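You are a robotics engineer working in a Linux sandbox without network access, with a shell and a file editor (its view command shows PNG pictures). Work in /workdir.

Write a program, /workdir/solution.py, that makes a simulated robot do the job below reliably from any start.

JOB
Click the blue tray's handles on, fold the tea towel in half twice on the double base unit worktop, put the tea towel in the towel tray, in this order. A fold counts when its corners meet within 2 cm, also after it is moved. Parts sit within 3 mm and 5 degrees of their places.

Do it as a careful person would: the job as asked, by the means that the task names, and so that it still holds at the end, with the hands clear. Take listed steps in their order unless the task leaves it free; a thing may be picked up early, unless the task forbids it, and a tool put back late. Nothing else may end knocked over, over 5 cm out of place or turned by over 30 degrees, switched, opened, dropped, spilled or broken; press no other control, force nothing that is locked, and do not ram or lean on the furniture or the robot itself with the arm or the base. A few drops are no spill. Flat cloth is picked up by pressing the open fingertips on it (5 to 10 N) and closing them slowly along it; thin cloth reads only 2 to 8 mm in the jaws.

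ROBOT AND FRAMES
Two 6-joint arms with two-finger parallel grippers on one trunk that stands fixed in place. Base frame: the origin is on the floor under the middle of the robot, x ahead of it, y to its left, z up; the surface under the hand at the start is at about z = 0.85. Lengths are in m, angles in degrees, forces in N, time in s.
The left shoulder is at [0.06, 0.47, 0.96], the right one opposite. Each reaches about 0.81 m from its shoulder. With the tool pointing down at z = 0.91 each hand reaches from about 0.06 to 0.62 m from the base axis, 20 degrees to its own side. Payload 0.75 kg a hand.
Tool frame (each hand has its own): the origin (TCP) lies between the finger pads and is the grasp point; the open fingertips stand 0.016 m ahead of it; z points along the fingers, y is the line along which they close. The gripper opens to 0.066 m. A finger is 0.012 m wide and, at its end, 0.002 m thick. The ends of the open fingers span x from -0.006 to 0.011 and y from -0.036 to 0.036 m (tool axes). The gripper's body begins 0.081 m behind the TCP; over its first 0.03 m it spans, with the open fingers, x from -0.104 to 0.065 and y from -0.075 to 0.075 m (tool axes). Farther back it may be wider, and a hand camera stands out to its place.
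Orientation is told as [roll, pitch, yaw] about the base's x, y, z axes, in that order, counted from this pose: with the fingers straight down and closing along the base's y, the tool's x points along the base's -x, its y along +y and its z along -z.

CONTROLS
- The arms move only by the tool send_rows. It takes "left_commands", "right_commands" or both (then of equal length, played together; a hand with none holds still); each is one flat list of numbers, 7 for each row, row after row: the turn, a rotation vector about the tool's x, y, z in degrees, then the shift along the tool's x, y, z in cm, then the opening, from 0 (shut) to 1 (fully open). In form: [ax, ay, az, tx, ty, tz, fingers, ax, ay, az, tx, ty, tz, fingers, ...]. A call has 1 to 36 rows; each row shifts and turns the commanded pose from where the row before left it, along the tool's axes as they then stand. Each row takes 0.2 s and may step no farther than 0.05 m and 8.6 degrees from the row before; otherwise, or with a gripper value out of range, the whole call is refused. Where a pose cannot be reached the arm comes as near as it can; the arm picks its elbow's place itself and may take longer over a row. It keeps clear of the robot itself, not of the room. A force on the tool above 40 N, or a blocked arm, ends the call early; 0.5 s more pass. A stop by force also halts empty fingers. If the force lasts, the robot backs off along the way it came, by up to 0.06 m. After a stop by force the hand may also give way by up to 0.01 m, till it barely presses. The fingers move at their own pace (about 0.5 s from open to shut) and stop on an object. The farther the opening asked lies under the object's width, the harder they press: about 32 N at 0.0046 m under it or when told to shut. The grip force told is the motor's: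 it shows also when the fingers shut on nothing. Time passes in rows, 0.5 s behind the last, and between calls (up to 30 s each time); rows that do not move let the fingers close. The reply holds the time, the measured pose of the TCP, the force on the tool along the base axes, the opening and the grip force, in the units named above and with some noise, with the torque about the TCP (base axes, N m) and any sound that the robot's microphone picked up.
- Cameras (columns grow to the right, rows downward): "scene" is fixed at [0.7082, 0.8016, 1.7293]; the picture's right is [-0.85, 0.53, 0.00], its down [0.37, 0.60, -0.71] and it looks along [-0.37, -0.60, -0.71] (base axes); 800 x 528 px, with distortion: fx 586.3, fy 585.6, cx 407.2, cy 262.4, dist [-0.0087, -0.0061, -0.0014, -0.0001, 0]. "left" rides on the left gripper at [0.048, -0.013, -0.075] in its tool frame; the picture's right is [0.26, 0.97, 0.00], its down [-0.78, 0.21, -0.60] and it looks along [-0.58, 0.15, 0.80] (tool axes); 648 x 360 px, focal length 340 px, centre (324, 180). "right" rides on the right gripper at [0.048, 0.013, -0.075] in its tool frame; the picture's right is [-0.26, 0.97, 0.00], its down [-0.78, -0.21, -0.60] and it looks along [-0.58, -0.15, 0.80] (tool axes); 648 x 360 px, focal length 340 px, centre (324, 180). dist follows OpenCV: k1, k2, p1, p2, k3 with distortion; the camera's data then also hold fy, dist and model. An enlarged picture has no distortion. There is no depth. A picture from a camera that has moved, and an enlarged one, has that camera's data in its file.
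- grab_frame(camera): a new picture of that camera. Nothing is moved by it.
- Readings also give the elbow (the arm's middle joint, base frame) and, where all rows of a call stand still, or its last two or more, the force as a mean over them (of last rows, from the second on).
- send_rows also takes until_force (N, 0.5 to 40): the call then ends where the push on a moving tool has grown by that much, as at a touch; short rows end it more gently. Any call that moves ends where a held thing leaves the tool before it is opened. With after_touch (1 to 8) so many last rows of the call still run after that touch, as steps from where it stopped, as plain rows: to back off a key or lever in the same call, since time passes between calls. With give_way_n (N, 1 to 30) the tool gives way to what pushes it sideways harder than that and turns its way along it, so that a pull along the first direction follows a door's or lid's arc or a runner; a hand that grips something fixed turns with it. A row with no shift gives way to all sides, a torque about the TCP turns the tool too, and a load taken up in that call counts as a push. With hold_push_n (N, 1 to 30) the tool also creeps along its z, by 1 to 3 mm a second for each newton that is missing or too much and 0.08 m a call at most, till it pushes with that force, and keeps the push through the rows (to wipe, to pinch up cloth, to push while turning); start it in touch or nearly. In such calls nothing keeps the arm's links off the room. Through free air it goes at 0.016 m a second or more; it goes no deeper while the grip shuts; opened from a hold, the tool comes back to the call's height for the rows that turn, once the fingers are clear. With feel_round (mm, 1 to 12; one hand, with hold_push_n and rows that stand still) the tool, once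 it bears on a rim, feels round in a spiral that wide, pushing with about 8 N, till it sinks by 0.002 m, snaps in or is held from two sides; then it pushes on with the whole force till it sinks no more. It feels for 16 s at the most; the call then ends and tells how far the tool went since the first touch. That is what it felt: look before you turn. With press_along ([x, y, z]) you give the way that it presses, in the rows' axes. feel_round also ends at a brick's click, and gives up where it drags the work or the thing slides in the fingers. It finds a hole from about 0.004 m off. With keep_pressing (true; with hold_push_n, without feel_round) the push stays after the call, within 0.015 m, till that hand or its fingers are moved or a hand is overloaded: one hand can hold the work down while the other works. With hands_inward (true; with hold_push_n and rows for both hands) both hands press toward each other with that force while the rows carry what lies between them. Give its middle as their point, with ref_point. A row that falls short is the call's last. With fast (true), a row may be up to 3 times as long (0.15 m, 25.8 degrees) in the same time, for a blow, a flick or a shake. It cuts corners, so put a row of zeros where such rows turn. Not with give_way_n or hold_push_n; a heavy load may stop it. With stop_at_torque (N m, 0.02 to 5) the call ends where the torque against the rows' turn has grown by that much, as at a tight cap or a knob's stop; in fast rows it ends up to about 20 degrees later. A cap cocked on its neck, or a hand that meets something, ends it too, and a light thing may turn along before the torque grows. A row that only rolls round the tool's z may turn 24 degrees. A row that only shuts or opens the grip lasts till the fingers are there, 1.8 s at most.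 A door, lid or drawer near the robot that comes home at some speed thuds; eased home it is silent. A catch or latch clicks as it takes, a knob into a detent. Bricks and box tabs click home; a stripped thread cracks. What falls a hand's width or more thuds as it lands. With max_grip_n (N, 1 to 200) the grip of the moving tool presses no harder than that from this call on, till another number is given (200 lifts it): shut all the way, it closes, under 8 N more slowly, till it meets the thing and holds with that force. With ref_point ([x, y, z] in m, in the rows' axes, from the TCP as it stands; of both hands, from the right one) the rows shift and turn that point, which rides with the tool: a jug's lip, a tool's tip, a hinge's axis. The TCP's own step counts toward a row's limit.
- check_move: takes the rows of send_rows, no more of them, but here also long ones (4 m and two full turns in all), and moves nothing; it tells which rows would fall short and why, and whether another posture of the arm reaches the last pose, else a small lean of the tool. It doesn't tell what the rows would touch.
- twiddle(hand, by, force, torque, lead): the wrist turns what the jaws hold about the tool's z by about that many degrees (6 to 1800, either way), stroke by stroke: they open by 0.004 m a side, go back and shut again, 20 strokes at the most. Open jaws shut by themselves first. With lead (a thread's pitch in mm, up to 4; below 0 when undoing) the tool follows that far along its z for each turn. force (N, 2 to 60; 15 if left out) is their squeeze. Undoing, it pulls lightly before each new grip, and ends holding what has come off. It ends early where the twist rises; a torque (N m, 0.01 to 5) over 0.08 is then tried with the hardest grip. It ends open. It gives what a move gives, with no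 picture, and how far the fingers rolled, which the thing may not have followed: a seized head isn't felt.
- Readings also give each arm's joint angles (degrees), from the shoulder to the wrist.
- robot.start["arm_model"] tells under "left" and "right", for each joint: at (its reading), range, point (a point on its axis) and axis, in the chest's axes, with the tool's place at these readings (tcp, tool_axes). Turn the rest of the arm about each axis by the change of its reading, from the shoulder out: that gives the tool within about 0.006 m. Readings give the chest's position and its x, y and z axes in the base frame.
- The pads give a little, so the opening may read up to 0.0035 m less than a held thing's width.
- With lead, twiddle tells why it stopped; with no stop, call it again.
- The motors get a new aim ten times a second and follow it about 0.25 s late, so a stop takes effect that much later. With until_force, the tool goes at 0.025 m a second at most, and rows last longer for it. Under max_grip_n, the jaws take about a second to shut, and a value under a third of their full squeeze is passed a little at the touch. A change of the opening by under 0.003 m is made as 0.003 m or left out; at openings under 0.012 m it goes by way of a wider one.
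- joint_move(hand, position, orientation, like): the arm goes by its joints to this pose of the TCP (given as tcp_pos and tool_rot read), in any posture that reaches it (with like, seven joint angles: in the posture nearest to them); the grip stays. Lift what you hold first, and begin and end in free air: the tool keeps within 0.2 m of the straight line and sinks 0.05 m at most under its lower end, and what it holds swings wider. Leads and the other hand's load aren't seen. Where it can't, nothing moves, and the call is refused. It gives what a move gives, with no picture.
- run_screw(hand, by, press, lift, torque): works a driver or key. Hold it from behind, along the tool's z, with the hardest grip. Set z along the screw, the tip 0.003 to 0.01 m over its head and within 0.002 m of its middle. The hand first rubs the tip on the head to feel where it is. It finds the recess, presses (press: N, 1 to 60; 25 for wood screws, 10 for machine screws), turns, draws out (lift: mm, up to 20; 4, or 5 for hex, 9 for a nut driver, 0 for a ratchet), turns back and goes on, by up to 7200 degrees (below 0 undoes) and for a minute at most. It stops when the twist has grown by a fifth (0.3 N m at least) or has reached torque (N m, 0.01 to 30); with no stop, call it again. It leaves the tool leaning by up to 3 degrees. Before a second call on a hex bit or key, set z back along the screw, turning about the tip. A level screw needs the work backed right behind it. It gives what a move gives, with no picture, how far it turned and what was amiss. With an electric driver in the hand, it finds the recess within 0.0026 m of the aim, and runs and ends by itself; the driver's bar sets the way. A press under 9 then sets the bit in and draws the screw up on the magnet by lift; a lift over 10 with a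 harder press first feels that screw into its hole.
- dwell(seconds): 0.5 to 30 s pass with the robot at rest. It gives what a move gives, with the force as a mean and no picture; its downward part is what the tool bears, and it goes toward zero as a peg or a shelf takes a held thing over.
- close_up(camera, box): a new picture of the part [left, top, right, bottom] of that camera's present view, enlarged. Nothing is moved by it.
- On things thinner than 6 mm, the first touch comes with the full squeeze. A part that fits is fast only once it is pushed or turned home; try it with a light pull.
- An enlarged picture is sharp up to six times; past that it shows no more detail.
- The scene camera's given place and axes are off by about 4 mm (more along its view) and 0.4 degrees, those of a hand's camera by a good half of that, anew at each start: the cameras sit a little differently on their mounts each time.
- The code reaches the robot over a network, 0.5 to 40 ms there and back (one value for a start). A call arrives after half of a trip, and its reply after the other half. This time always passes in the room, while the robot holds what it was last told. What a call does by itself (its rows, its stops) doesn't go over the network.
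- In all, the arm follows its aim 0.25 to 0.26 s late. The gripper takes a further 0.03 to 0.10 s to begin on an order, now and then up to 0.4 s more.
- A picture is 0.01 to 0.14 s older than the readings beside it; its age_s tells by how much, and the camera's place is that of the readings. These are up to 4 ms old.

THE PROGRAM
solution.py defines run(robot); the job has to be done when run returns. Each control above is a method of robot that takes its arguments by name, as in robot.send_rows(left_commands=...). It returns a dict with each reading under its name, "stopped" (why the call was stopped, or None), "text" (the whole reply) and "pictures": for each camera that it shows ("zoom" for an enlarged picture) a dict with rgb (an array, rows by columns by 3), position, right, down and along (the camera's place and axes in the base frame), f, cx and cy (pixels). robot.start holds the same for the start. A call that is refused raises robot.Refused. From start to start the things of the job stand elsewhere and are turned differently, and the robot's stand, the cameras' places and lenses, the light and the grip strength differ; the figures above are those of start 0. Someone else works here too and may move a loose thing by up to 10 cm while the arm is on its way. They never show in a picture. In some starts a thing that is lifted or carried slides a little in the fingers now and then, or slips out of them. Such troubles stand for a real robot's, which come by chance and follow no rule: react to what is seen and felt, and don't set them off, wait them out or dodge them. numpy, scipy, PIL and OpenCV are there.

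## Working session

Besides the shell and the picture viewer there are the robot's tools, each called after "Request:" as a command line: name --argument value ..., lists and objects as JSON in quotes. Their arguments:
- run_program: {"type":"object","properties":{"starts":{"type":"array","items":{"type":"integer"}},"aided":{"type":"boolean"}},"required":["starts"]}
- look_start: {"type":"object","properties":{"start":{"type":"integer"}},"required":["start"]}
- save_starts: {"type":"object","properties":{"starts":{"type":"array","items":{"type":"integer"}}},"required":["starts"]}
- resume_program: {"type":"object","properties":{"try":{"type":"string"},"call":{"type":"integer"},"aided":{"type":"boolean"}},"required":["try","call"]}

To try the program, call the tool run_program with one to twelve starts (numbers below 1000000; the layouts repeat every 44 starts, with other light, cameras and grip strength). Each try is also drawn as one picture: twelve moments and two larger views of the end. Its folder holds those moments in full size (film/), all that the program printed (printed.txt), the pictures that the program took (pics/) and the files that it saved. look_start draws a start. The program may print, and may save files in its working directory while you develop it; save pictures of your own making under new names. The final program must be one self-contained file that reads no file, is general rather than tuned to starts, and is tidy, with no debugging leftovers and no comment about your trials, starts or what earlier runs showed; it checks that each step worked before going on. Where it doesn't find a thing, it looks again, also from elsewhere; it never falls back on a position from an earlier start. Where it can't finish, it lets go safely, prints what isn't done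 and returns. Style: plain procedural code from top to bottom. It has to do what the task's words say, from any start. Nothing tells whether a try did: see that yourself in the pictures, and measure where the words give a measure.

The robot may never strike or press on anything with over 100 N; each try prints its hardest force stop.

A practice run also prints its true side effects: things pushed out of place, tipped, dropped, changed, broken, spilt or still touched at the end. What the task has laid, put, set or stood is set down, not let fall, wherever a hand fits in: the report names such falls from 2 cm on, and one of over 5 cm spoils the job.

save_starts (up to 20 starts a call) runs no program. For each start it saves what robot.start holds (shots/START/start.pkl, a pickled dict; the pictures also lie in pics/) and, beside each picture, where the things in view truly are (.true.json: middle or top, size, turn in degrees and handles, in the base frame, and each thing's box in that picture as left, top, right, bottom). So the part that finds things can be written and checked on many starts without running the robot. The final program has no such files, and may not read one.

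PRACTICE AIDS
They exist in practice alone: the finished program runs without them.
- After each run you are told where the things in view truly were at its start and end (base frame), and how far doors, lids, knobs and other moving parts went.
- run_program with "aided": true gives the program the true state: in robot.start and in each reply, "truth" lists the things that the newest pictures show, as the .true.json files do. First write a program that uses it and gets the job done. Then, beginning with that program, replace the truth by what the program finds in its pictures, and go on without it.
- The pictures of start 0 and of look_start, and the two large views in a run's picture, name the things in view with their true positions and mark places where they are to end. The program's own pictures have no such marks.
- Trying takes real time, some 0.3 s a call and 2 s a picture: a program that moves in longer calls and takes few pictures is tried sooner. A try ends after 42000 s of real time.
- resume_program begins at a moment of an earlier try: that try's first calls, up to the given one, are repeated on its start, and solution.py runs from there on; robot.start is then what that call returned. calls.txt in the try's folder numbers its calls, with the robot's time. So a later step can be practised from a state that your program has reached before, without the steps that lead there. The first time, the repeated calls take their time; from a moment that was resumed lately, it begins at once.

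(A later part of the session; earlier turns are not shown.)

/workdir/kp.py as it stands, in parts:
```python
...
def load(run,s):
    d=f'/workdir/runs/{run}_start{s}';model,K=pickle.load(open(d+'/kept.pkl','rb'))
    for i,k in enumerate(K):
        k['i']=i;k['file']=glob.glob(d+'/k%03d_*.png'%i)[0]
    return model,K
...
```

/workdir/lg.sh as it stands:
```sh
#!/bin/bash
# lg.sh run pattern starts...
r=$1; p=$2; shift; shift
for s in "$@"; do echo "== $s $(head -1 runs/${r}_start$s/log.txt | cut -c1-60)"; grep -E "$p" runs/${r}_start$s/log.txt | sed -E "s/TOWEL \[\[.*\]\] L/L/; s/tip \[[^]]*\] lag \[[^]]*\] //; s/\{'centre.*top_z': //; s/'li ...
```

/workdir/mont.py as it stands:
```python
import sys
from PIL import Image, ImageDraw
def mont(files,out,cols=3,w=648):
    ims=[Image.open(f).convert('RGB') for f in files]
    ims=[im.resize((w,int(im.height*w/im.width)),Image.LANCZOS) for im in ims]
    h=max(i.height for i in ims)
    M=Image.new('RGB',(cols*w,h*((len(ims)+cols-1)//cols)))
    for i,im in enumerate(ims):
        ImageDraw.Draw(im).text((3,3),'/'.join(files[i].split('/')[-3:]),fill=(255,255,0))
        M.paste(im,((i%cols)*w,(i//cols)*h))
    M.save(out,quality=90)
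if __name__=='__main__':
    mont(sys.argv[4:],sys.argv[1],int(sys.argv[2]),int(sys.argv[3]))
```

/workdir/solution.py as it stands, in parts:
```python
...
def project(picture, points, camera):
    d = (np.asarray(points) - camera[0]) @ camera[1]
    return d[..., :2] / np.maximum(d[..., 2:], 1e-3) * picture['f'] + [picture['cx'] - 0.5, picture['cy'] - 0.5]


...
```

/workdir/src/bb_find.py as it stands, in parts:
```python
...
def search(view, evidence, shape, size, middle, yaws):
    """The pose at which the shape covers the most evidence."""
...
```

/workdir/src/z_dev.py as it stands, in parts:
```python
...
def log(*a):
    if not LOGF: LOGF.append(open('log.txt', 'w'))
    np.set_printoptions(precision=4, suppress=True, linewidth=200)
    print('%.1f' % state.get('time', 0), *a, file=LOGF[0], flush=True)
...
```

```bash
cd /workdir; W=200 ./lg.sh 038 'BROUGHT|HELD3|HANG|LAID|END' 1000 1009 727 803 780 750 755 789 | cut -c1-190
```

```text
== 1000 0.0 start [0.002, 0.013, 12]
234.4 BROUGHT [282, -137] 136 max 20 [[0,-11,-3],[1,5,2],[5,-2,5],[-6,8,-3]] vs truth [-1, -4, -1] over [-257, -258, -262, -251]
255.6 BROUGHT [-2, -2] 2 max 20 [[-7,7,-6],[2,-5,4],[-7,-2,5],[12,-2,-3]] vs truth [1, -2, 8] over [35, 27, 35, 17]
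275.2 HELD3 max 32 [[-3,8,6],[1,-5,2],[0,-3,12],[3,-1,-20]] [[-12, 3, -40], [2, 0, -36], [-1, -1, -46], [0, 2, -14]]
278.8 HANG max 33 [[-7,2,9],[1,-5,-1],[-2,-10,7],[8,13,-14]] tabs [-41, -37, -46, -14] w 0.0036
292.7 LAID max 34 [[11,-3,5],[-5,3,3],[-3,4,13],[-4,-5,-20]] [10, 12, 35]
300.8 END max 25 [[11,2,-2],[-3,3,1],[4,5,4],[-11,-9,-3]] [89, -92, 8] pale -0.91
== 1009 0.0 start [0.002, 0.013, 12]
234.6 BROUGHT [290, -134] 137 max 18 [[5,-5,-4],[-3,7,3],[-1,-8,7],[-2,6,-5]] vs truth [0, -4, -5] over [-275, -267, -269, -268]
255.2 BROUGHT [-4, -1] 2 max 21 [[-6,-1,-7],[5,-3,6],[-7,6,7],[7,-3,-6]] vs truth [-2, 0, 4] over [33, 22, 34, 20]
264.9 BROUGHT [-2, 1] 0 max 21 [[-6,0,-7],[6,-3,6],[-6,7,7],[7,-3,-6]] vs truth [-2, -1, 3] over [32, 20, 32, 19]
280.5 HELD3 max 27 [[-3,-1,3],[2,-4,-2],[-1,6,12],[2,-2,-14]] [[3, 1, -37], [6, -2, -32], [-5, -3, -45], [6, 1, -20]]
284.1 HANG max 28 [[-4,-3,1],[2,-1,-4],[-4,-4,13],[5,8,-11]] tabs [-35, -28, -42, -16] w 0.0034
298.1 LAID max 28 [[4,0,2],[-5,3,-1],[5,-1,13],[-4,-2,-14]] [3, 17, 28]
306.2 END max 17 [[5,5,-3],[-6,-1,1],[9,0,3],[-6,-5,-3]] [96, -74, 7] pale -0.84
== 727 0.0 start [0.002, 0.013, 12]
234.5 BROUGHT [341, -134] 136 max 19 [[5,-8,-6],[-3,6,4],[-2,-5,7],[-1,6,-6]] vs truth [3, -4, -6] over [-324, -316, -317, -318]
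254.3 BROUGHT [1, -4] 1 max 22 [[-9,2,-10],[6,-2,7],[-4,4,10],[7,-4,-7]] vs truth [-2, -2, -3] over [34, 20, 29, 19]
269.2 HELD3 max 25 [[-4,2,7],[2,-3,-1],[0,2,10],[2,-1,-15]] [[-1, 5, -39], [5, 1, -31], [-1, 0, -41], [5, 4, -17]]
272.8 HANG max 26 [[-6,-3,5],[3,-1,-2],[-3,-5,8],[6,10,-12]] tabs [-41, -33, -43, -18] w 0.0033
285.9 LAID max 26 [[-2,6,6],[-1,-3,-1],[0,2,10],[2,-4,-15]] [-15, 9, 31]
294.0 END max 22 [[-7,9,-3],[1,-5,2],[0,6,4],[5,-9,-3]] [93, -87, 8] pale -0.88
== 803 0.0 start [0.002, 0.013, 12]
234.9 BROUGHT [291, -157] 133 max 16 [[3,-7,-4],[0,8,2],[3,-5,5],[-5,5,-4]] vs truth [-1, -4, -2] over [-270, -267, -270, -262]
254.9 BROUGHT [-3, -2] 1 max 17 [[-4,2,-7],[4,-5,6],[-7,2,4],[8,1,-4]] vs truth [-2, 1, 9] over [31, 23, 34, 19]
270.0 HELD3 max 29 [[-4,3,5],[2,-5,-1],[-1,3,13],[3,1,-16]] [[-4, 3, -39], [5, -1, -33], [-4, -2, -46], [1, 2, -18]]
273.6 HANG max 30 [[-5,-1,3],[3,-3,-4],[-4,-7,11],[6,11,-11]] tabs [-38, -33, -47, -17] w 0.0032
287.6 LAID max 31 [[5,2,4],[-7,3,0],[3,2,13],[-1,-6,-17]] [6, 13, 33]
295.3 END max 21 [[7,3,-3],[-8,2,1],[6,5,4],[-5,-11,-3]] [92, -87, 8] pale -0.93
== 780 0.0 start [0.001, 0.014, 22]
234.9 BROUGHT [297, -155] 133 max 16 [[2,-7,-3],[1,7,3],[3,-4,6],[-6,5,-4]] vs truth [-1, -4, -3] over [-276, -275, -277, -268]
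255.5 BROUGHT [-5, 1] 1 max 17 [[-5,3,-6],[3,-5,5],[-6,0,5],[9,1,-3]] vs truth [-3, 2, 9] over [33, 25, 34, 19]
265.1 BROUGHT [0, 0] 0 max 16 [[-6,4,-5],[3,-5,5],[-6,1,4],[8,1,-3]] vs truth [-2, 2, 7] over [30, 21, 30, 16]
280.4 HELD3 max 27 [[-5,3,5],[2,-5,0],[-3,0,10],[6,2,-16]] [[-3, 4, -36], [5, 0, -30], [-1, 0, -40], [0, 3, -13]]
283.9 HANG max 29 [[-6,-1,6],[2,-3,-4],[-3,-8,8],[7,13,-10]] tabs [-36, -30, -41, -13] w 0.0032
298.1 LAID max 30 [[6,1,5],[-6,3,0],[0,2,12],[-1,-6,-17]] [5, 12, 29]
306.0 END max 22 [[9,4,-3],[-7,2,1],[6,4,3],[-9,-9,-3]] [92, -81, 7] pale -0.84
== 750 0.0 start [0.001, 0.014, 22]
233.1 BROUGHT [333, -134] 132 max 17 [[5,-4,-3],[-2,5,3],[-1,-7,4],[-1,8,-3]] vs truth [0, -5, 0] over [-318, -310, -311, -311]
252.9 BROUGHT [-3, 0] 1 max 19 [[-6,-2,-7],[5,-1,5],[-7,6,4],[8,-4,-4]] vs truth [-2, 1, 8] over [32, 22, 33, 19]
267.9 HELD3 max 28 [[-5,-2,5],[2,-1,-1],[-3,5,11],[5,-1,-15]] [[6, 4, -38], [6, 0, -30], [-3, 0, -42], [7, 2, -16]]
271.4 HANG max 28 [[-4,-5,2],[2,0,-1],[-3,-3,13],[5,8,-12]] tabs [-38, -30, -43, -17] w 0.0032
285.2 LAID max 29 [[4,3,4],[-4,2,-1],[5,-1,11],[-4,-3,-16]] [3, 15, 31]
293.0 END max 23 [[6,6,-2],[-3,-1,3],[10,-1,3],[-12,-4,-2]] [96, -75, 7] pale -0.87
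== 755 0.0 start [0.001, 0.014, 22]
229.4 BROUGHT [284, -158] 131 max 17 [[3,-6,-3],[0,5,3],[0,-6,6],[-2,7,-5]] vs truth [0, -4, -4] over [-265, -262, -262, -260]
250.3 BROUGHT [-3, 0] 0 max 20 [[-5,2,-6],[3,-4,6],[-6,5,6],[9,-3,-5]] vs truth [-1, 0, 5] over [33, 25, 34, 19]
265.1 HELD3 max 24 [[-4,3,4],[2,-4,-1],[-1,4,10],[4,-3,-13]] [[-4, 2, -38], [2, -2, -32], [-6, -3, -42], [3, 0, -20]]
268.7 HANG max 25 [[-5,-1,3],[2,-2,-3],[-2,-4,10],[6,7,-11]] tabs [-37, -31, -41, -19] w 0.0032
282.4 LAID max 25 [[5,1,3],[-4,2,0],[3,1,10],[-4,-3,-14]] [5, 11, 29]
290.2 END max 16 [[8,3,-3],[-6,-1,3],[5,2,5],[-6,-4,-3]] [87, -84, 8] pale -0.91
== 789 0.0 start [0.001, 0.014, 22]
240.0 BROUGHT [289, -137] 137 max 18 [[4,-4,-5],[0,8,3],[1,-8,7],[-4,4,-6]] vs truth [0, -5, -6] over [-271, -267, -268, -263]
260.6 BROUGHT [1, -5] 2 max 18 [[-5,1,-7],[5,-6,6],[-7,4,6],[6,0,-5]] vs truth [-3, 2, 2] over [27, 17, 29, 16]
276.1 HELD3 max 24 [[-4,1,3],[2,-6,-3],[-2,4,11],[4,2,-12]] [[-1, 2, -31], [7, -1, -25], [-5, -3, -38], [0, 1, -15]]
279.7 HANG max 23 [[-4,-3,2],[3,-3,-6],[-3,-5,10],[5,9,-6]] tabs [-30, -23, -36, -13] w 0.0036
293.9 LAID max 25 [[3,0,3],[-6,5,-2],[3,0,11],[-1,-5,-13]] [3, 11, 23]
301.9 END max 15 [[5,4,-3],[-8,2,3],[7,-1,5],[-5,-5,-3]] [85, -77, 8] pale -0.91
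```

```bash
cd /workdir; ls runs/038_start780 | grep -E '^k' | tail -12; python mont.py v/m.png 4 500 $(for s in 780 750 755 797; do ls runs/038_start$s/k*_held3_z.png; done) $(for s in 780 750 755 797; do ls runs/038_start$s/k*_laid_z.png; done) $(for s in 780 750 755 797; do ls runs/038_start$s/k*_end_z.png; done)
```

```text
k056_packet_z.png
k057_packet_z.png
k058_packet_z.png
k059_packet_z.png
k060_take3_r.png
k061_held3_z.png
k062_hanging_z.png
k063_tray3_z.png
k064_tray3_z.png
k065_laid_z.png
k066_end_z.png
kept.pkl
```

View /workdir/v/m.png

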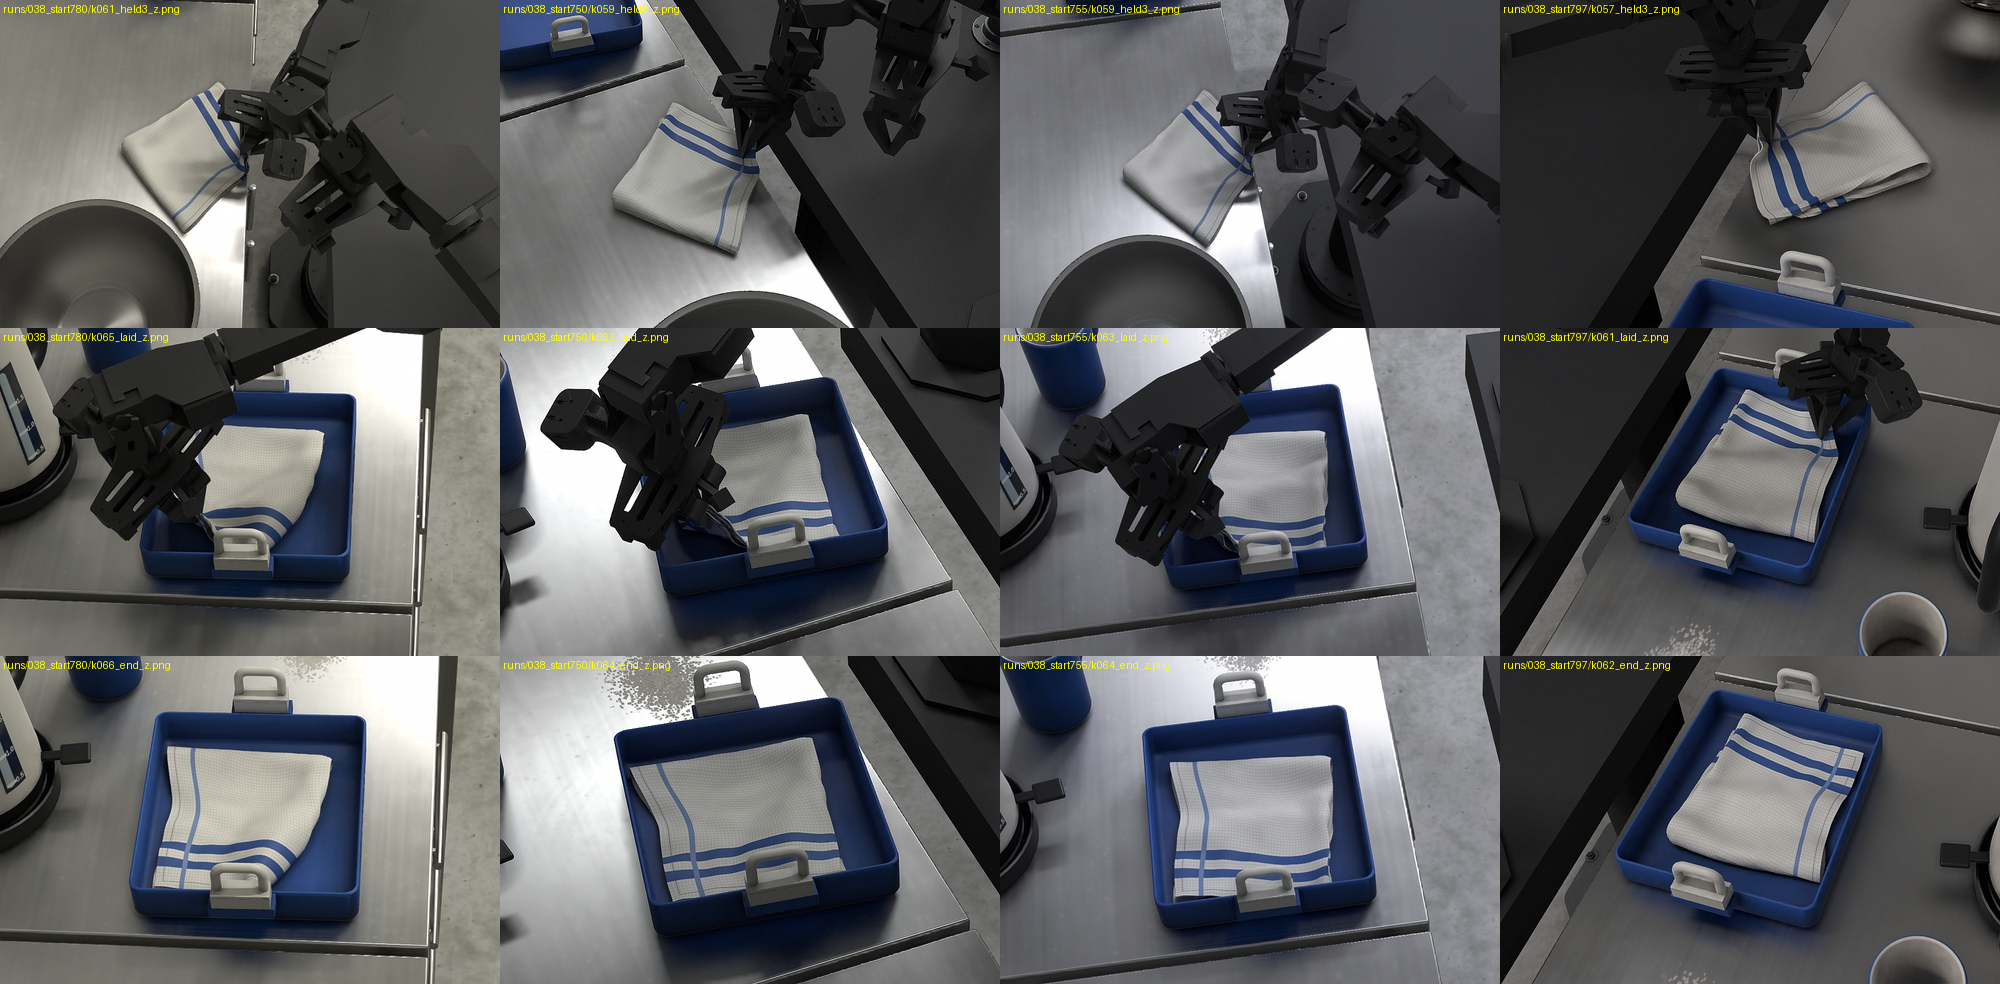

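```bash
cd /workdir; cat > endv.py <<'EOF'
import pickle,glob,sys,numpy as np,cv2,importlib
import solution as S
tiles=[]
for d in sorted(sum([glob.glob('runs/%s_*'%a) for a in sys.argv[2:]],[])):
    m,K=pickle.load(open(d+'/kept.pkl','rb'))
    tag=sys.argv[1]
    idx=[i for i,k in enumerate(K) if k['tag']==tag]
    if not idx: continue
    i=idx[-1] if tag!='fold2' else idx[0];k=K[i]
    im=cv2.imread(glob.glob(d+'/k%03d_*'%i)[0])
    t=[t for t in k['truth'] if t['name']=='tea towel'][0]
    off=k['offset'] if k['offset'] is not None else 0
    c=np.array(t['own_corners'])+off; ctr=np.array(t['centre'])+off
    a=np.arctan2(*(c.mean(0)-ctr)[1::-1])-np.radians(39.5+10)
    R=np.array([[np.cos(a),-np.sin(a)],[np.sin(a),np.cos(a)]])
    n=400;s=np.linspace(-0.135,0.135,n)
    G=np.stack(np.meshgrid(s,-s),-1)@R.T+ctr[:2]
    P=np.concatenate([G,np.full((n,n,1),c[:,2].mean()+0.002)],-1)
    px=S.project(k['pic'],P,k['camera'])
    o=cv2.remap(im,np.float32(px),None,cv2.INTER_LINEAR)
    for j,q in enumerate(c):
        u=(q[:2]-ctr[:2])@R; cv2.circle(o,(int((u[0]+.135)/.27*n),int((.135-u[1])/.27*n)),3,[(0,0,255),(0,255,0),(0,255,255),(255,0,255)][j],-1)
    cv2.putText(o,'%s %.0f'%(d[5:].replace('_start',' '),1000*np.linalg.norm(c[:,None]-c,axis=2).max()),(5,20),0,.6,(0,255,255),2)
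    tiles.append(o)
while len(tiles)%4: tiles.append(tiles[0]*0)
cv2.imwrite('v/m.png',np.vstack([np.hstack(tiles[i:i+4]) for i in range(0,len(tiles),4)]))
EOF
python endv.py end 038
```

```text
(no output)
```

View /workdir/v/m.png

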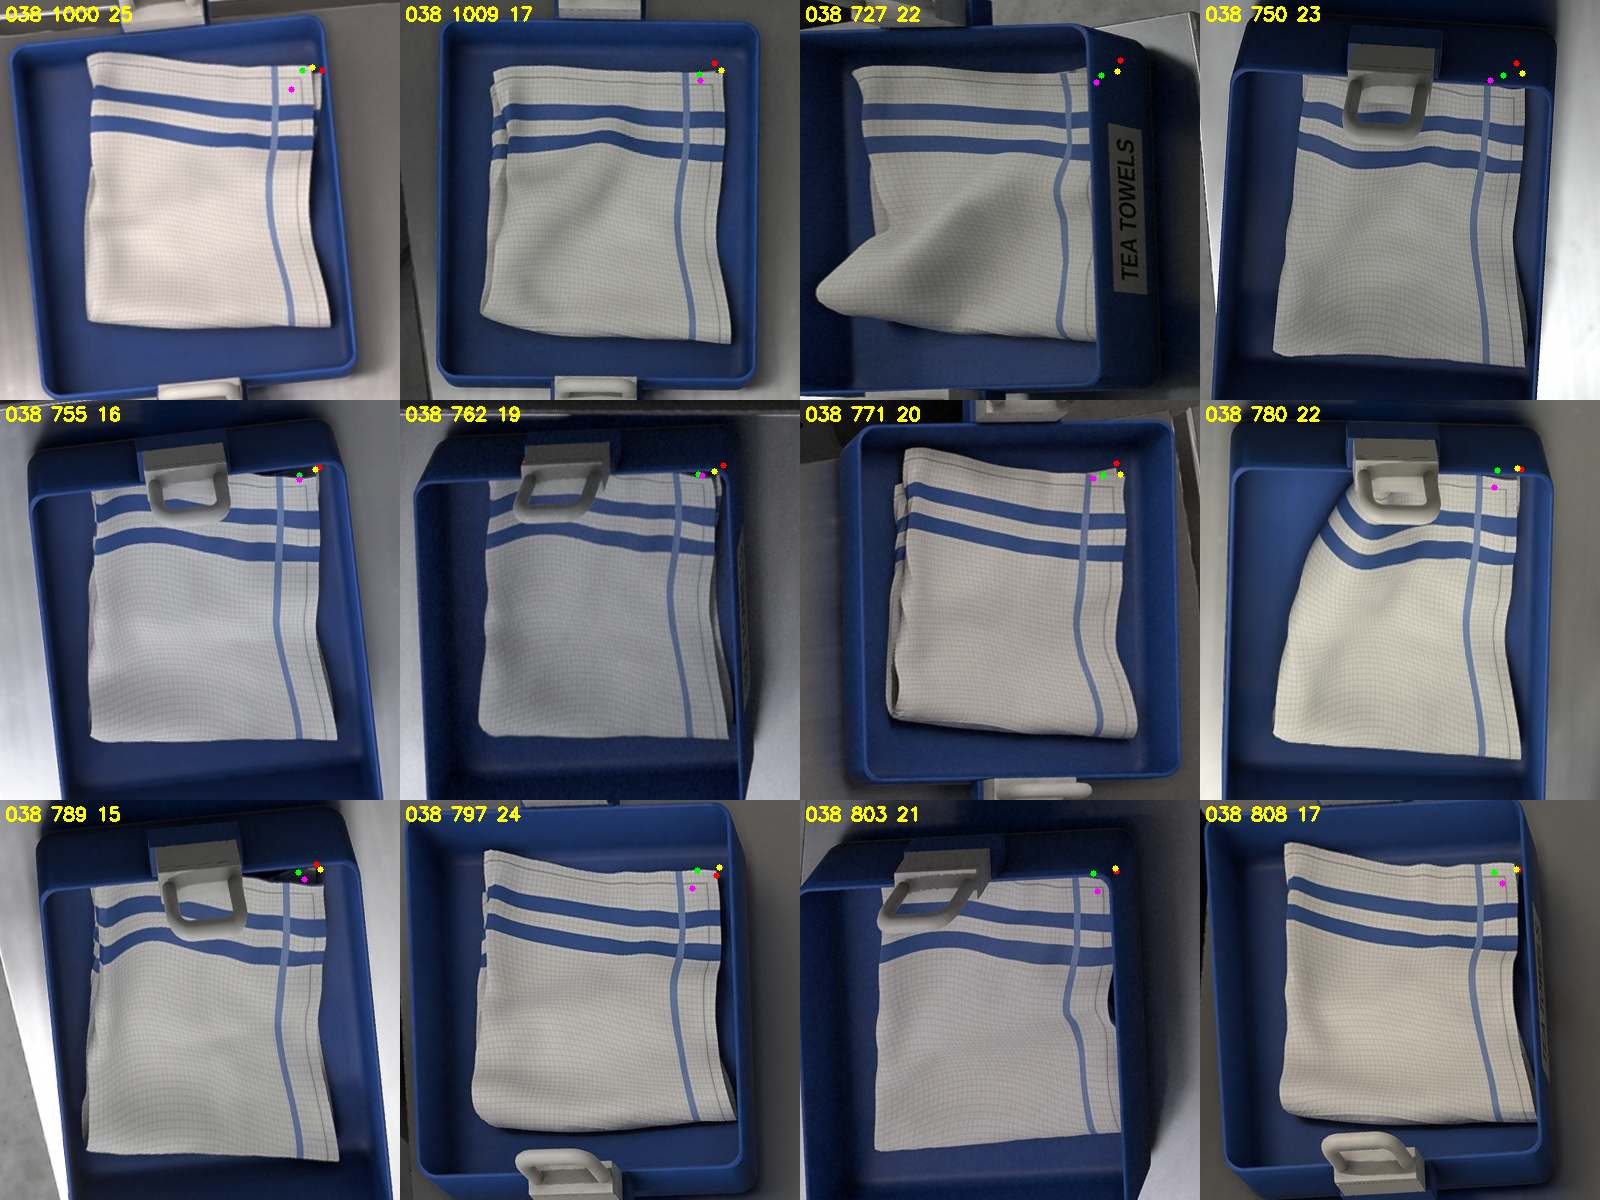

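```bash
cd /workdir; cat > st1.py <<'EOF'
import re,glob,sys,json,numpy as np
np.set_printoptions(linewidth=220,suppress=True,precision=1)
A=r'(\[[-\d, \[\]]*\])'
arr=lambda s:np.array(json.loads(s),float)
R=[];N=[]
for d in sorted(sum([glob.glob('runs/%s_*'%a) for a in sys.argv[1:]],[])):
    L=open(d+'/log.txt').read();row=[]
    for h in('left','right'):
        t=re.search(r'TAB1 %s ([\d.]+) taut %s true \(tool\) %s drawn (\[.*?\]) (\[.*?\])'%(h,A,A),L)
        r=re.search(r'RES1 %s miss %s aimed (\[.*?\]) tip-low %s tab %s hand (\[.*?\]) low moved (\[.*?\]) (\[.*?\]) (\[.*?\])'%(h,A,A,A),L)
        if not t or not r: break
        taut,true,dr,drt=[arr(t[i]) for i in(2,3,4,5)];miss,aimed,tl,tab,hand,m1,m2,m3=[arr(r[i]) for i in range(1,9)]
        fin=miss[:2]+m3-tl[:2]
        row+=[miss[0],miss[1],-taut[0],-true[2],np.hypot(true[0],true[2]),fin[0],fin[0]+taut[0],m1[0],m2[0]+m3[0],hand[0],tl[2],tab[0],tab[2]]
    else: R.append(row);N.append(d[5:])
R=np.array(R);cols='mx my taut trz trl fin f-t m1 m23 hand tipz tabx tabz'.split()*2
print(' '*14,*['%5s'%c for c in cols])
for n,r in zip(N,R): print(n.ljust(14),*['%5.0f'%v for v in r])
print('mean'.ljust(14),*['%5.1f'%v for v in R.mean(0)]);print('sd'.ljust(14),*['%5.1f'%v for v in R.std(0)])
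print('corr'.ljust(14),*['%5.2f'%np.corrcoef(R[:,13*(i//13)],R[:,i])[0,1] for i in range(26)])
print('L/R corr',np.corrcoef(R[:,0],R[:,13])[0,1])
EOF
python st1.py 028 031 038
```

```text
                  mx    my  taut   trz   trl   fin   f-t    m1   m23  hand  tipz  tabx  tabz    mx    my  taut   trz   trl   fin   f-t    m1   m23  hand  tipz  tabx  tabz
028_start192       7     7    14    12    18    17     3    -2     0     0     9     1    13   -16    10    13    18    19    17     4     2     0     0     8    -1    15
028_start3         9     4    19    17    22    24     5     0     3     0    10    -1    16   -17     8    13    16    17    17     4     1     0    -1     8     1    14
028_start335       8     9    15    11    21    19     4    -2     0    -1     8     1    15   -10    10    15    18    19    25    10     2     3     0    10    -1    15
028_start49        9     6    20    15    23    24     4    -1     0     1    10     0    20   -15     8    12    16    17    17     5     0     0    -1     6     0    15
028_start526       7     0    14    11    19    14     0    -3     0     1     9     1    13   -20     9    15    17    17    16     1     3     0    -2     7     0    17
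028_start600      11     6    12    10    19    15     3    -3     1     0     9     0    11   -15     8    14    15    15    16     2     3     0     0     8    -1    12
028_start611       4     8    13    10    21    15     2    -3    -2    -1     8     0    15   -15     9    16    20    22    27    11     3     7     1     9     2    17
028_start622      12     6    11     6    19    17     6    -3     2     0     9     1    10   -13     8    12    16    17    16     4     3    -1     1     7    -1    14
028_start633       6     5    13     9    19    16     3    -3     0    -1     9     1    12   -17    11    13    16    17    16     3     2     0    -1     7     0    15
028_start645       9     7    15    10    21    20     5    -1     0     0     9     1    12   -11    11    13    18    19    20     7     1    -1     0     8    -1    15
028_start656      10     6    16    10    20    19     3    -3     0     2    13    -2    13   -16     8    12    16    17    18     6     1     2    -1     9     0    15
028_start97        6    10    18    15    22    25     7    -4     1     0    11     0    16   -10    11    14    17    19    22     8     4     0     1     7     0    16
031_start1000      9     7    14    10    21    15     1    -2     0     2    12    -2    13   -12    11    16    17    17    18     2     1     0    -1    10     0    16
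031_start1003     11     7    14    10    20    18     4    -2     0    -1     8     2    15   -10    11    13    16    17    16     3     2    -1     0    11    -1    14
031_start1009     13     5    16    10    19    23     7    -3     2     1    10     2    14   -13    10    10    15    16    15     5     5    -1    -1     8    -3    12
031_start1011     14     7    16    11    21    25     9    -3     2     0    11     1    14    -8     9    12    15    16    19     7     1     0     0     8    -1    12
031_start706      10     8    13     8    18    16     3    -6     3     0    10     1    13   -13    10    19    21    21    27     8     9     0    -1    10     0    20
031_start711      14     2    14    11    18    17     3    -5     0     1     9    -2    12   -16     6    15    22    22    14    -1     5     2     0     6    -2    18
031_start718      14     5    17    10    20    25     8    -3     1    -1    10     1    16   -11     7    14    16    17    18     4     3    -1     1    14    -2    12
031_start720       9     5    16    12    18    15    -1    -4     0     0     8     1    13   -15     9    14    18    19    17     3     5     0     0    10    -1    14
031_start727      10     7    15     8    21    18     3    -2     0     1     8     3    13   -11     9    12    16    17    15     3     2     0     0     8    -3    15
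031_start733      11     7    15    10    21    18     3    -5     0    -1     6    -1    12   -11     8    10    16    18    17     7     3     1     0     9     0    13
031_start739      11     6    13    11    20    17     4    -2     0    -1     8     2    15   -12     9    13    17    18    17     4     2     0    -1    11     0    14
031_start745      17     5    16    11    19    25     9    -3     2     2    10     2    14    -9     8    12    18    19    18     6     3    -1     1     9    -2    13
038_start1000     19     5    16    11    21    30    14    -4     3     0    12     0    13    -7     8    16    18    19    25     9     4     0     0     8     0    19
038_start1009     11     6    12     7    17    18     6    -4     4     1    11     0    12   -14    10    11    13    14    16     5     3     0    -2     9    -2    10
038_start727      14     6    18    11    22    27     9    -1    -1     0    10     4    16   -10     8    10    16    17    15     5     2     2     0     8    -2    13
038_start750      12     7    13     9    19    18     5    -4     0     0     9     2    13   -12     8    12    16    16    17     5     4    -1    -1     8    -1    15
038_start755      13     5    13    10    19    16     3    -3    -1     1    11    -1    12   -12     8    12    18    18    17     5     4     0    -1     8    -1    15
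038_start762      16     4    15    10    21    25    10    -1     1     0    10     2    15    -9     8    12    16    17    18     6     1     0    -1    11    -2    13
038_start771      15     6    14    10    22    17     3    -5     0     2    10     1    13   -12     6    15    20    21    24     9     6     4     0     9    -1    19
038_start780      11     8    15    10    20    18     3    -2    -1     0    10    -2    14   -10     9    15    18    19    27    12     2     5     0     8     1    18
038_start789       9     7    14    11    19    17     3    -3     1     0     8     1    16   -15     8    14    17    18    19     5     3     1    -2     5    -2    13
038_start797      16     4    18    13    21    24     6    -5     1     0    10     1    15   -14     6    11    15    17    18     7     5     0     1     9     2    15
038_start803      10     7    14    10    22    18     4    -2     0     0     8     0    13   -12     9    11    16    17    18     7     1     2    -2     8     1    14
038_start808      10     6    12     8    17    16     4    -4     1    -1     9     1    11   -13     8    14    17    18    19     5     4    -1    -1     9     0    14
mean            11.0   6.0  14.8  10.5  20.0  19.5   4.7  -2.9   0.6   0.2   9.5   0.6  13.7 -12.7   8.7  13.2  16.9  17.9  18.6   5.4   2.9   0.6  -0.4   8.6  -0.7  14.8
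sd               3.3   1.8   2.1   2.1   1.5   4.1   2.9   1.3   1.3   0.9   1.4   1.4   1.9   2.8   1.4   1.9   1.8   1.8   3.6   2.7   1.8   1.8   0.9   1.6   1.2   2.2
corr            1.00 -0.33  0.16 -0.11  0.08  0.56  0.68 -0.20  0.35  0.25  0.32  0.18 -0.05  1.00  0.07 -0.10 -0.05 -0.02  0.32  0.48 -0.06 -0.05  0.37  0.34 -0.22 -0.06
L/R corr 0.5412698827511563
```

```bash
cd /workdir; cat > st2.py <<'EOF'
import re,glob,sys,json,numpy as np
np.set_printoptions(linewidth=220,suppress=True,precision=1)
def arr(s): return np.array(json.loads(s),float)
A=r'(\[[-\d, \[\]]*\])'
rows=[];names=[]
for d in sorted(sum([glob.glob('runs/%s_*'%a) for a in sys.argv[1:]],[])):
    L=open(d+'/log.txt').read()
    t=re.search(r'TAB2 ([\d.]+) plain %s far end lag %s free length (\d+) true \(tool\) %s far vs truth %s under %s'%((A,)*5),L)
    r=re.search(r'RES2 max (\d+) %s miss %s tip-low %s tab %s hand %s low moved (\[.*?\]) (\[.*?\]) (\[.*?\]) yaw (\S+)'%((A,)*5),L)
    if not t or not r: continue
    plain,lag,free,true,far,under=arr(t[2]),arr(t[3]),float(t[4]),arr(t[5]),arr(t[6]),arr(t[7])
    c,miss,tl,tab,hand,m1,m2,m3=[arr(r[i]) for i in range(2,10)];yaw=float(r[10])
    low=c[[0,3]].mean(0); f1=(c[1]-low)[:2]+m3-tl[:2]; f2=(c[2]-low)[:2]+m3-tl[:2]
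    rows.append(np.r_[float(r[1]),miss[:2],plain[:2],-true[:,2],true[:,0],tab[:,2],tab[:,0],tab[:,1],f1,f2,tl,m1,m2,m3,c[2,2]-c[3,2],yaw]);names.append(d[5:].replace('_start',' '))
R=np.array(rows)
cols='max mx my plx ply tz1 tz2 tx1 tx2 dz1 dz2 dx1 dx2 dy1 dy2 f1x f1y f2x f2y tlx tly tlz m1x m1y m2x m2y m3x m3y z2 yaw'.split()
print(' '*8,*['%4s'%c for c in cols])
for i in np.argsort(R[:,cols.index('dz2')]): print(names[i].ljust(8),*['%4.0f'%v for v in R[i]])
print('mean'.ljust(8),*['%4.0f'%v for v in R.mean(0)]);print('sd'.ljust(8),*['%4.1f'%v for v in R.std(0)])
for k in (1,2): print(('r '+cols[k]).ljust(8),*['%4.0f'%(100*np.corrcoef(R[:,k],v)[0,1]) for v in R.T])
np.save('/tmp/st2.npy',R)
EOF
python st2.py 028 031 038
```

```text
          max   mx   my  plx  ply  tz1  tz2  tx1  tx2  dz1  dz2  dx1  dx2  dy1  dy2  f1x  f1y  f2x  f2y  tlx  tly  tlz  m1x  m1y  m2x  m2y  m3x  m3y   z2  yaw
031 718    23   -2   -3  -18  -16    9   20    2    8    3    5   -2   -4   -7  -19   18  -11   18  -24  -20   14   12    5    4    3   -1    0    0   15   -4
038 762    20   -4    2  -19  -16    6   16   -2    2    4    8   -1   -4   -3  -12   16   -8   16  -18  -20   15   12    6    3    4   -3    0    0   16   -9
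031 720    18    0   -2  -19  -19   12   25    5   13    4    9   -1   -4  -10  -25   18  -14   18  -30  -18   19   13    4    3    4    0    0   -1   10   -8
038 727    19   -4    2  -16  -15    7   16    0    7    5   10   -3   -4   -9  -20   14  -16   15  -27  -19   21   14    6    4    7   -2    0   -2   13  -10
028 192    17   -4    1  -21  -18   10   25    3   12    5   11   -2   -6   -6  -22   19  -10   19  -27  -22   19   11    3    3    2   -2    1    0   10   -9
031 1009   19   -2    3  -18  -19    9   20   -1    8    5   11   -2   -3   -5  -19   15  -10   16  -24  -18   21   12    2    1    6   -2   -1    0   13   -6
031 1003   18    4    5  -19  -17   11   21    1    7    5   11    0    0   -7  -19   16  -10   20  -21  -16   20   11   -1   -1    4    0   -1   -1   11   -1
031 745    17    0    2  -20  -15    9   19   -1    4    5   11   -1   -3   -4  -13   16  -11   16  -22  -15   19   16    3    2    4   -2    1    1   12   -8
038 797    23    3   -4  -19  -19   11   21    4   14    7   11    1    2   -8  -22   24  -12   24  -27  -18   15   12    2    2    2    1    3   -1   11   -5
031 1011   19   -4    4  -21  -17    9   19    2    6    5   12   -1   -2   -7  -15   15  -12   17  -21  -20   20   13    0    1    8   -2    0    0   10   -4
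031 711    23    5   -4  -27  -18   13   26   -3    8    8   12   -3   -4   -4  -21   18  -11   18  -29  -11   15   14    2    1    1   -1    2   -1    8   -4
028 600    21   -3   -6  -20  -17   10   23   -1    9    7   12   -2   -2   -8  -23   18  -12   20  -26  -21   14   14    6    4    1   -2    1    0    8   -7
038 789    18    0    1  -20  -20   10   24    1    9    4   12   -1   -4   -7  -21   17  -11   18  -27  -17   19   12    3    3    2   -1    0    0   13   -7
038 808    20    1    6  -25  -17   11   23    0    7    7   12    0   -2   -5  -19   18   -8   20  -24  -18   22   13    3    2    2   -2    0    0   10   -5
038 755    17    0   -1  -23  -16   10   21   -1    7    7   13   -1   -3   -7  -18   16  -14   16  -24  -16   18   11    5    4   -1   -4    0    0   11  -11
031 727    16    1   -3  -19  -17    9   21    0    7    7   14   -3   -6   -8  -19   14  -16   16  -28  -14   19   13    6    3    2   -3    0    0    7  -14
028 335    15    0    1  -18  -15   10   20   -1    6    8   14   -1   -2   -7  -18   16  -12   19  -24  -17   18   13    2    1    4   -1    0    0   10   -7
028 611    17    2   -2  -17  -16   11   26    5   15    7   14    1   -1   -7  -22   18  -13   20  -30  -17   19   12    0    0    4   -1    0   -1    3   -7
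038 1009   18   -4   -1  -21  -18    8   22   -1    6    6   14    0   -3   -4  -17   14   -8   16  -24  -18   17   12    5    4    4   -2    0    2   12  -10
028 97     16    0    5  -20  -15    9   20    1    5    7   15    0   -3   -5  -14   17   -8   21  -18  -19   18   13    4    2    4   -2    0    0   11   -9
038 780    16    4    3  -19  -15   10   20    0    6    9   15    0   -2   -5  -15   17  -11   19  -22  -14   18   12    4    2    1   -1    0   -1   10  -11
038 771    18   -1   -2  -22  -16   11   21   -1    6    9   15   -1   -4   -6  -17   14  -14   15  -26  -16   18   13    5    3    4   -1   -1   -1   10  -10
038 750    17   -4   -3  -22  -17   11   22   -1    6    9   16   -1   -3   -7  -19   16  -15   17  -27  -20   18   12    8    5    2   -3    0    0    7  -12
031 733    18    1   -4  -21  -17   12   22    1    8    9   16   -1   -3   -9  -19   18  -17   18  -28  -16   19   10    4    3    2    1    1    0    8   -9
038 803    16    2    3  -20  -18   12   24    3   10    8   16    0   -2  -10  -22   17  -16   20  -29  -15   24   12    3    3    2   -3    1   -1    9  -11
031 739    18   -1   -4  -21  -18   14   26    3   11    8   16   -1   -2   -9  -22   16  -16   18  -30  -17   20   12    5    3    3   -2    1    0    8   -9
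028 633    19   -4    0  -20  -19   11   27    3   14    6   16    0   -1   -7  -24   16  -14   18  -33  -21   23   13    4    3    3   -2    1   -1    9   -6
028 49     16    1    1  -22  -18   11   25   -1    7    8   17   -1   -3   -6  -20   17  -10   18  -26  -17   18   13    3    3    1   -2    0    0    9   -7
031 706    17    2    3  -22  -19   11   24    0    7    9   17    0   -1   -7  -20   17  -12   20  -25  -17   23   14    2    2    4   -3    0    1    9   -6
028 3      21   -6   -6  -25  -17   13   27    2   14   11   17    0   -2   -8  -25   19  -12   20  -30  -24   15    8    4    3    2   -1    1    0    6   -9
038 1000   20    6    3  -23  -12   13   21    1    5   12   17    0   -3   -6  -13   22  -14   26  -20  -17   19   13    3    2    3    0    1   -1    8   -7
028 526    21   -8    1  -24  -20   12   30   -1   12    9   18   -2   -5   -4  -24   16  -11   16  -32  -24   22   11    4    3    3   -3    1    0    8  -12
031 1000   16    5    3  -26  -17   10   23   -1    6    9   18    0   -2   -3  -15   16   -8   20  -20  -15   18   13    2    2    2   -1   -1    1    9   -7
028 622    16   -1    0  -26  -16   13   25   -4    5   12   18   -1   -3   -3  -16   20  -13   20  -29  -22   20   13    2    1    4   -2   -1   -1    8   -8
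028 656    20    2   -4  -24  -16   12   26   -2   10   12   18    0   -4   -5  -21   22  -13   22  -29  -20   17   13    6    4    2   -2    0    0    7  -11
028 645    16    0   -2  -23  -18   13   26    0    7   11   19   -1   -3   -7  -19   20  -15   24  -28  -21   20   13    4    3    1   -2    0    0    7  -10
mean       18   -0   -0  -21  -17   11   23    0    8    7   14   -1   -3   -6  -19   17  -12   19  -26  -18   19   12    4    3    3   -2    0   -0   10   -8
sd        2.1  3.2  3.2  2.6  1.6  1.8  3.1  2.1  3.1  2.4  3.2  1.0  1.5  1.9  3.4  2.2  2.5  2.5  3.8  2.8  2.4  1.3  1.9  1.2  1.7  1.1  0.8  0.7  2.5  2.6
r mx      -16  100   17  -12   28   28   -8    1  -17   25   13   33   32    3   26   35    1   52   25   76   -2   27  -40  -45  -30   42    1  -18  -17   26
r my      -35   17  100   10   16  -35  -35   -7  -45  -22   -6   19    9   33   50  -22   44    2   59   14   55   23  -44  -44   39  -17  -40    2   39   26
```

```bash
cd /workdir; cat > st3.py <<'EOF'
import re,glob,sys,json,pickle,numpy as np
np.set_printoptions(linewidth=220,suppress=True,precision=1)
def arr(s): return np.array(json.loads(s),float)
A=r'(\[[-\d, \[\]]*\])'
def T(k):
    t=[t for t in k['truth'] or [] if t['name']=='tea towel']
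    return t[0] if t else None
def pk(t):
    c=np.array(t['own_corners']); d=c.mean(0)[:2]-np.array(t['centre'][:2]); b=np.arctan2(d[1],d[0])
    R=np.array([[np.cos(b),np.sin(b),0],[-np.sin(b),np.cos(b),0],[0,0,1]])
    return (c-c[3])@R.T*1000
F=[];E=[]
print('%-10s'%'', 'f: along 0 1 2 | shift along 0 1 2 | shift across 0 1 2 | over | tabs held | tabs hang | sink | w | f e')
for d in sorted(sum([glob.glob('runs/%s_*'%a) for a in sys.argv[1:]],[])):
    m,K=pickle.load(open(d+'/kept.pkl','rb'));L=open(d+'/log.txt').read()
    f=[k for k in K if k['tag']=='fold2' and T(k)];e=[k for k in K if k['tag']=='end' and T(k)]
    if not f or not e: continue
    f,e=pk(T(f[0])),pk(T(e[-1]));F.append(f);E.append(e)
    over=arr(re.findall(r'BROUGHT.* over %s'%A,L)[-1]);held=arr(re.search(r'HELD3 max \d+ %s %s'%(A,A),L)[2])
    hang=re.search(r'tabs %s w (\S+)'%A,L);sink=arr(re.findall(r'shut r err %s'%A,L)[-1])
    D=lambda q:np.linalg.norm(q[:,None]-q,axis=2).max()
    fm=lambda v:' '.join('%3.0f'%x for x in v)
    print('%-10s'%d[5:].replace('_start',' '),L.split('\n')[0][-4:],fm(f[:3,0]),'|',fm((e-f)[:3,0]),'|',fm((e-f)[:3,1]),'|',fm(over),'|',fm(-held[:,2]),'|',fm(-arr(hang[1])),'|',fm(sink),'|',hang[2],'| %.1f %.1f'%(D(f),D(e)))
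np.savez('/tmp/st3.npz',F=F,E=E)
print('f mean',np.mean(F,0)[:3].tolist(),'\nf sd',np.std(F,0)[:3].round(1).tolist())
EOF
python st3.py 031 038
```

```text
           f: along 0 1 2 | shift along 0 1 2 | shift across 0 1 2 | over | tabs held | tabs hang | sink | w | f e
031 1000   tart  13   2  14 |  -5  -8 -11 |  -1  -0  -0 |  31  22  34  19 |  32  24  37  16 |  31  23  35  16 |   4  -2   0 | 0.0036 | 16.3 17.8
031 1003   tart  13   0  11 |  -1  -5  -6 |   3   2   1 |  32  21  32  19 |  29  18  31  13 |  28  18  30  13 |   1   1   4 | 0.0036 | 18.1 20.1
031 1009   tart  13  -2   8 |  -2  -6  -5 |   2   7   2 |  33  21  32  20 |  33  21  33  18 |  30  19  31  16 |   0   0  -1 | 0.0036 | 19.4 25.5
031 1011   tart  15  -1   6 |  -3  -5  -4 |   3   4   4 |  36  24  33  22 |  30  22  31  19 |  30  21  30  18 |   1   0   3 | 0.0036 | 18.8 19.9
031 706    tart  13  -0  11 |   3  -0  -1 |   1   2   1 |  34  24  34  21 |  33  23  35  15 |  34  23  34  15 |   4  -1   6 | 0.0035 | 16.6 19.5
031 711    tart  12   7  19 |  -1  -4  -5 |  -2   3   1 |  33  28  40  20 |  30  28  40  17 |  29  25  38  15 |   2   1   0 | 0.0036 | 22.6 19.2
031 718    tart  13   3  11 |  -1  -8  -7 |   1  -1   0 |  28  22  31  16 |  27  21  29  11 |  26  19  28   9 |   1   1   4 | 0.0032 | 22.7 18.8
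031 720    tart  12   2  13 |  -1  -5  -7 |   2   1   2 |  30  22  34  18 |  28  21  32  14 |  27  20  31  13 |   3   0   6 | 0.0037 | 18.5 15.8
031 727    tart  13   4  14 |  -1  -4  -5 |   3   6   6 |  31  24  33  18 |  31  25  34  16 |  31  24  34  16 |   3  -1   2 | 0.0033 | 16.4 15.2
031 733    tart  14   6  15 |  -2  -7  -7 |   2   5   4 |  30  24  34  17 |  31  25  35  15 |  31  25  35  15 |   3   0   1 | 0.0033 | 18.0 16.4
031 739    tart  13   3  14 |  -2  -8  -9 |   1   2   0 |  28  20  32  15 |  26  19  31  11 |  26  19  30  10 |   2   1   6 | 0.0036 | 18.3 17.7
031 745    tart  16   4  11 |  -2  -7  -6 |   2   2   2 |  35  25  34  19 |  31  23  31  15 |  30  21  30  14 |   1   0   3 | 0.0034 | 17.5 20.3
038 1000    12]  17   7  15 |   6   7   6 |   3   1  -0 |  35  27  35  17 |  40  36  46  14 |  41  37  46  14 |   1  -2  -6 | 0.0036 | 19.9 24.6
038 1009    12]  12  -1  10 |   2   4   5 |   4   3   4 |  32  20  32  19 |  37  32  45  20 |  35  28  42  16 |   1   0  -6 | 0.0034 | 18.5 16.9
038 727     12]  14  -1   7 |   8   7   8 |   4   2   3 |  34  20  29  19 |  39  31  41  17 |  41  33  43  18 |   2  -1  -7 | 0.0033 | 19.0 21.6
038 750     22]  13   1  11 |   6   7   7 |  -2  -1  -3 |  32  22  33  19 |  38  30  42  16 |  38  30  43  17 |   1   0  -5 | 0.0032 | 16.6 22.8
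038 755     22]  13   3  11 |   2  -1   1 |   1   2   4 |  33  25  34  19 |  38  32  42  20 |  37  31  41  19 |   0   0  -6 | 0.0032 | 17.1 15.7
038 762     22]  15  -1   6 |  -0  -0   1 |   1   4   4 |  34  24  31  19 |  29  29  39  21 |  29  28  39  21 |  -1   0  -7 | 0.0034 | 19.9 19.3
038 771     22]  14   3  12 |   4   2   2 |   2  -3  -3 |  35  27  37  20 |  37  32  43  15 |  38  32  43  15 |   1   0  -4 | 0.0032 | 18.3 19.9
038 780     22]  14   4  13 |   7   6   7 |  -3  -1  -4 |  30  21  30  16 |  36  30  40  13 |  36  30  41  13 |   2   0  -6 | 0.0032 | 16.2 22.2
038 789     22]  11  -0  11 |   2   1   1 |   1   0   1 |  27  17  29  16 |  31  25  38  15 |  30  23  36  13 |  -1   1  -7 | 0.0036 | 17.7 15.3
038 797     12]  14   6  16 |   3   5   7 |   2   5   7 |  25  18  29  11 |  29  25  37   9 |  29  25  37   8 |  -1   1  -3 | 0.0032 | 22.5 24.1
038 803     12]  14   1  13 |   4   6   7 |   1   4   2 |  31  23  34  19 |  39  33  46  18 |  38  33  47  17 |   3  -2  -7 | 0.0032 | 16.4 20.6
038 808     12]  12  -2   9 |   2   4   4 |   2   0   1 |  35  24  34  22 |  39  33  45  23 |  37  32  44  21 |   2  -3  -6 | 0.0033 | 20.1 17.0
f mean [[13.557174465685895, -4.7889996172233475, 0.41666666666666696], [1.9198791518697795, 2.30168322001645, 7.2916666666666705], [11.530446776087828, -6.059747899585324, 10.416666666666671]] 
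f sd [[1.3, 2.5, 0.6], [2.8, 3.4, 1.6], [3.0, 4.1, 2.3]]
```

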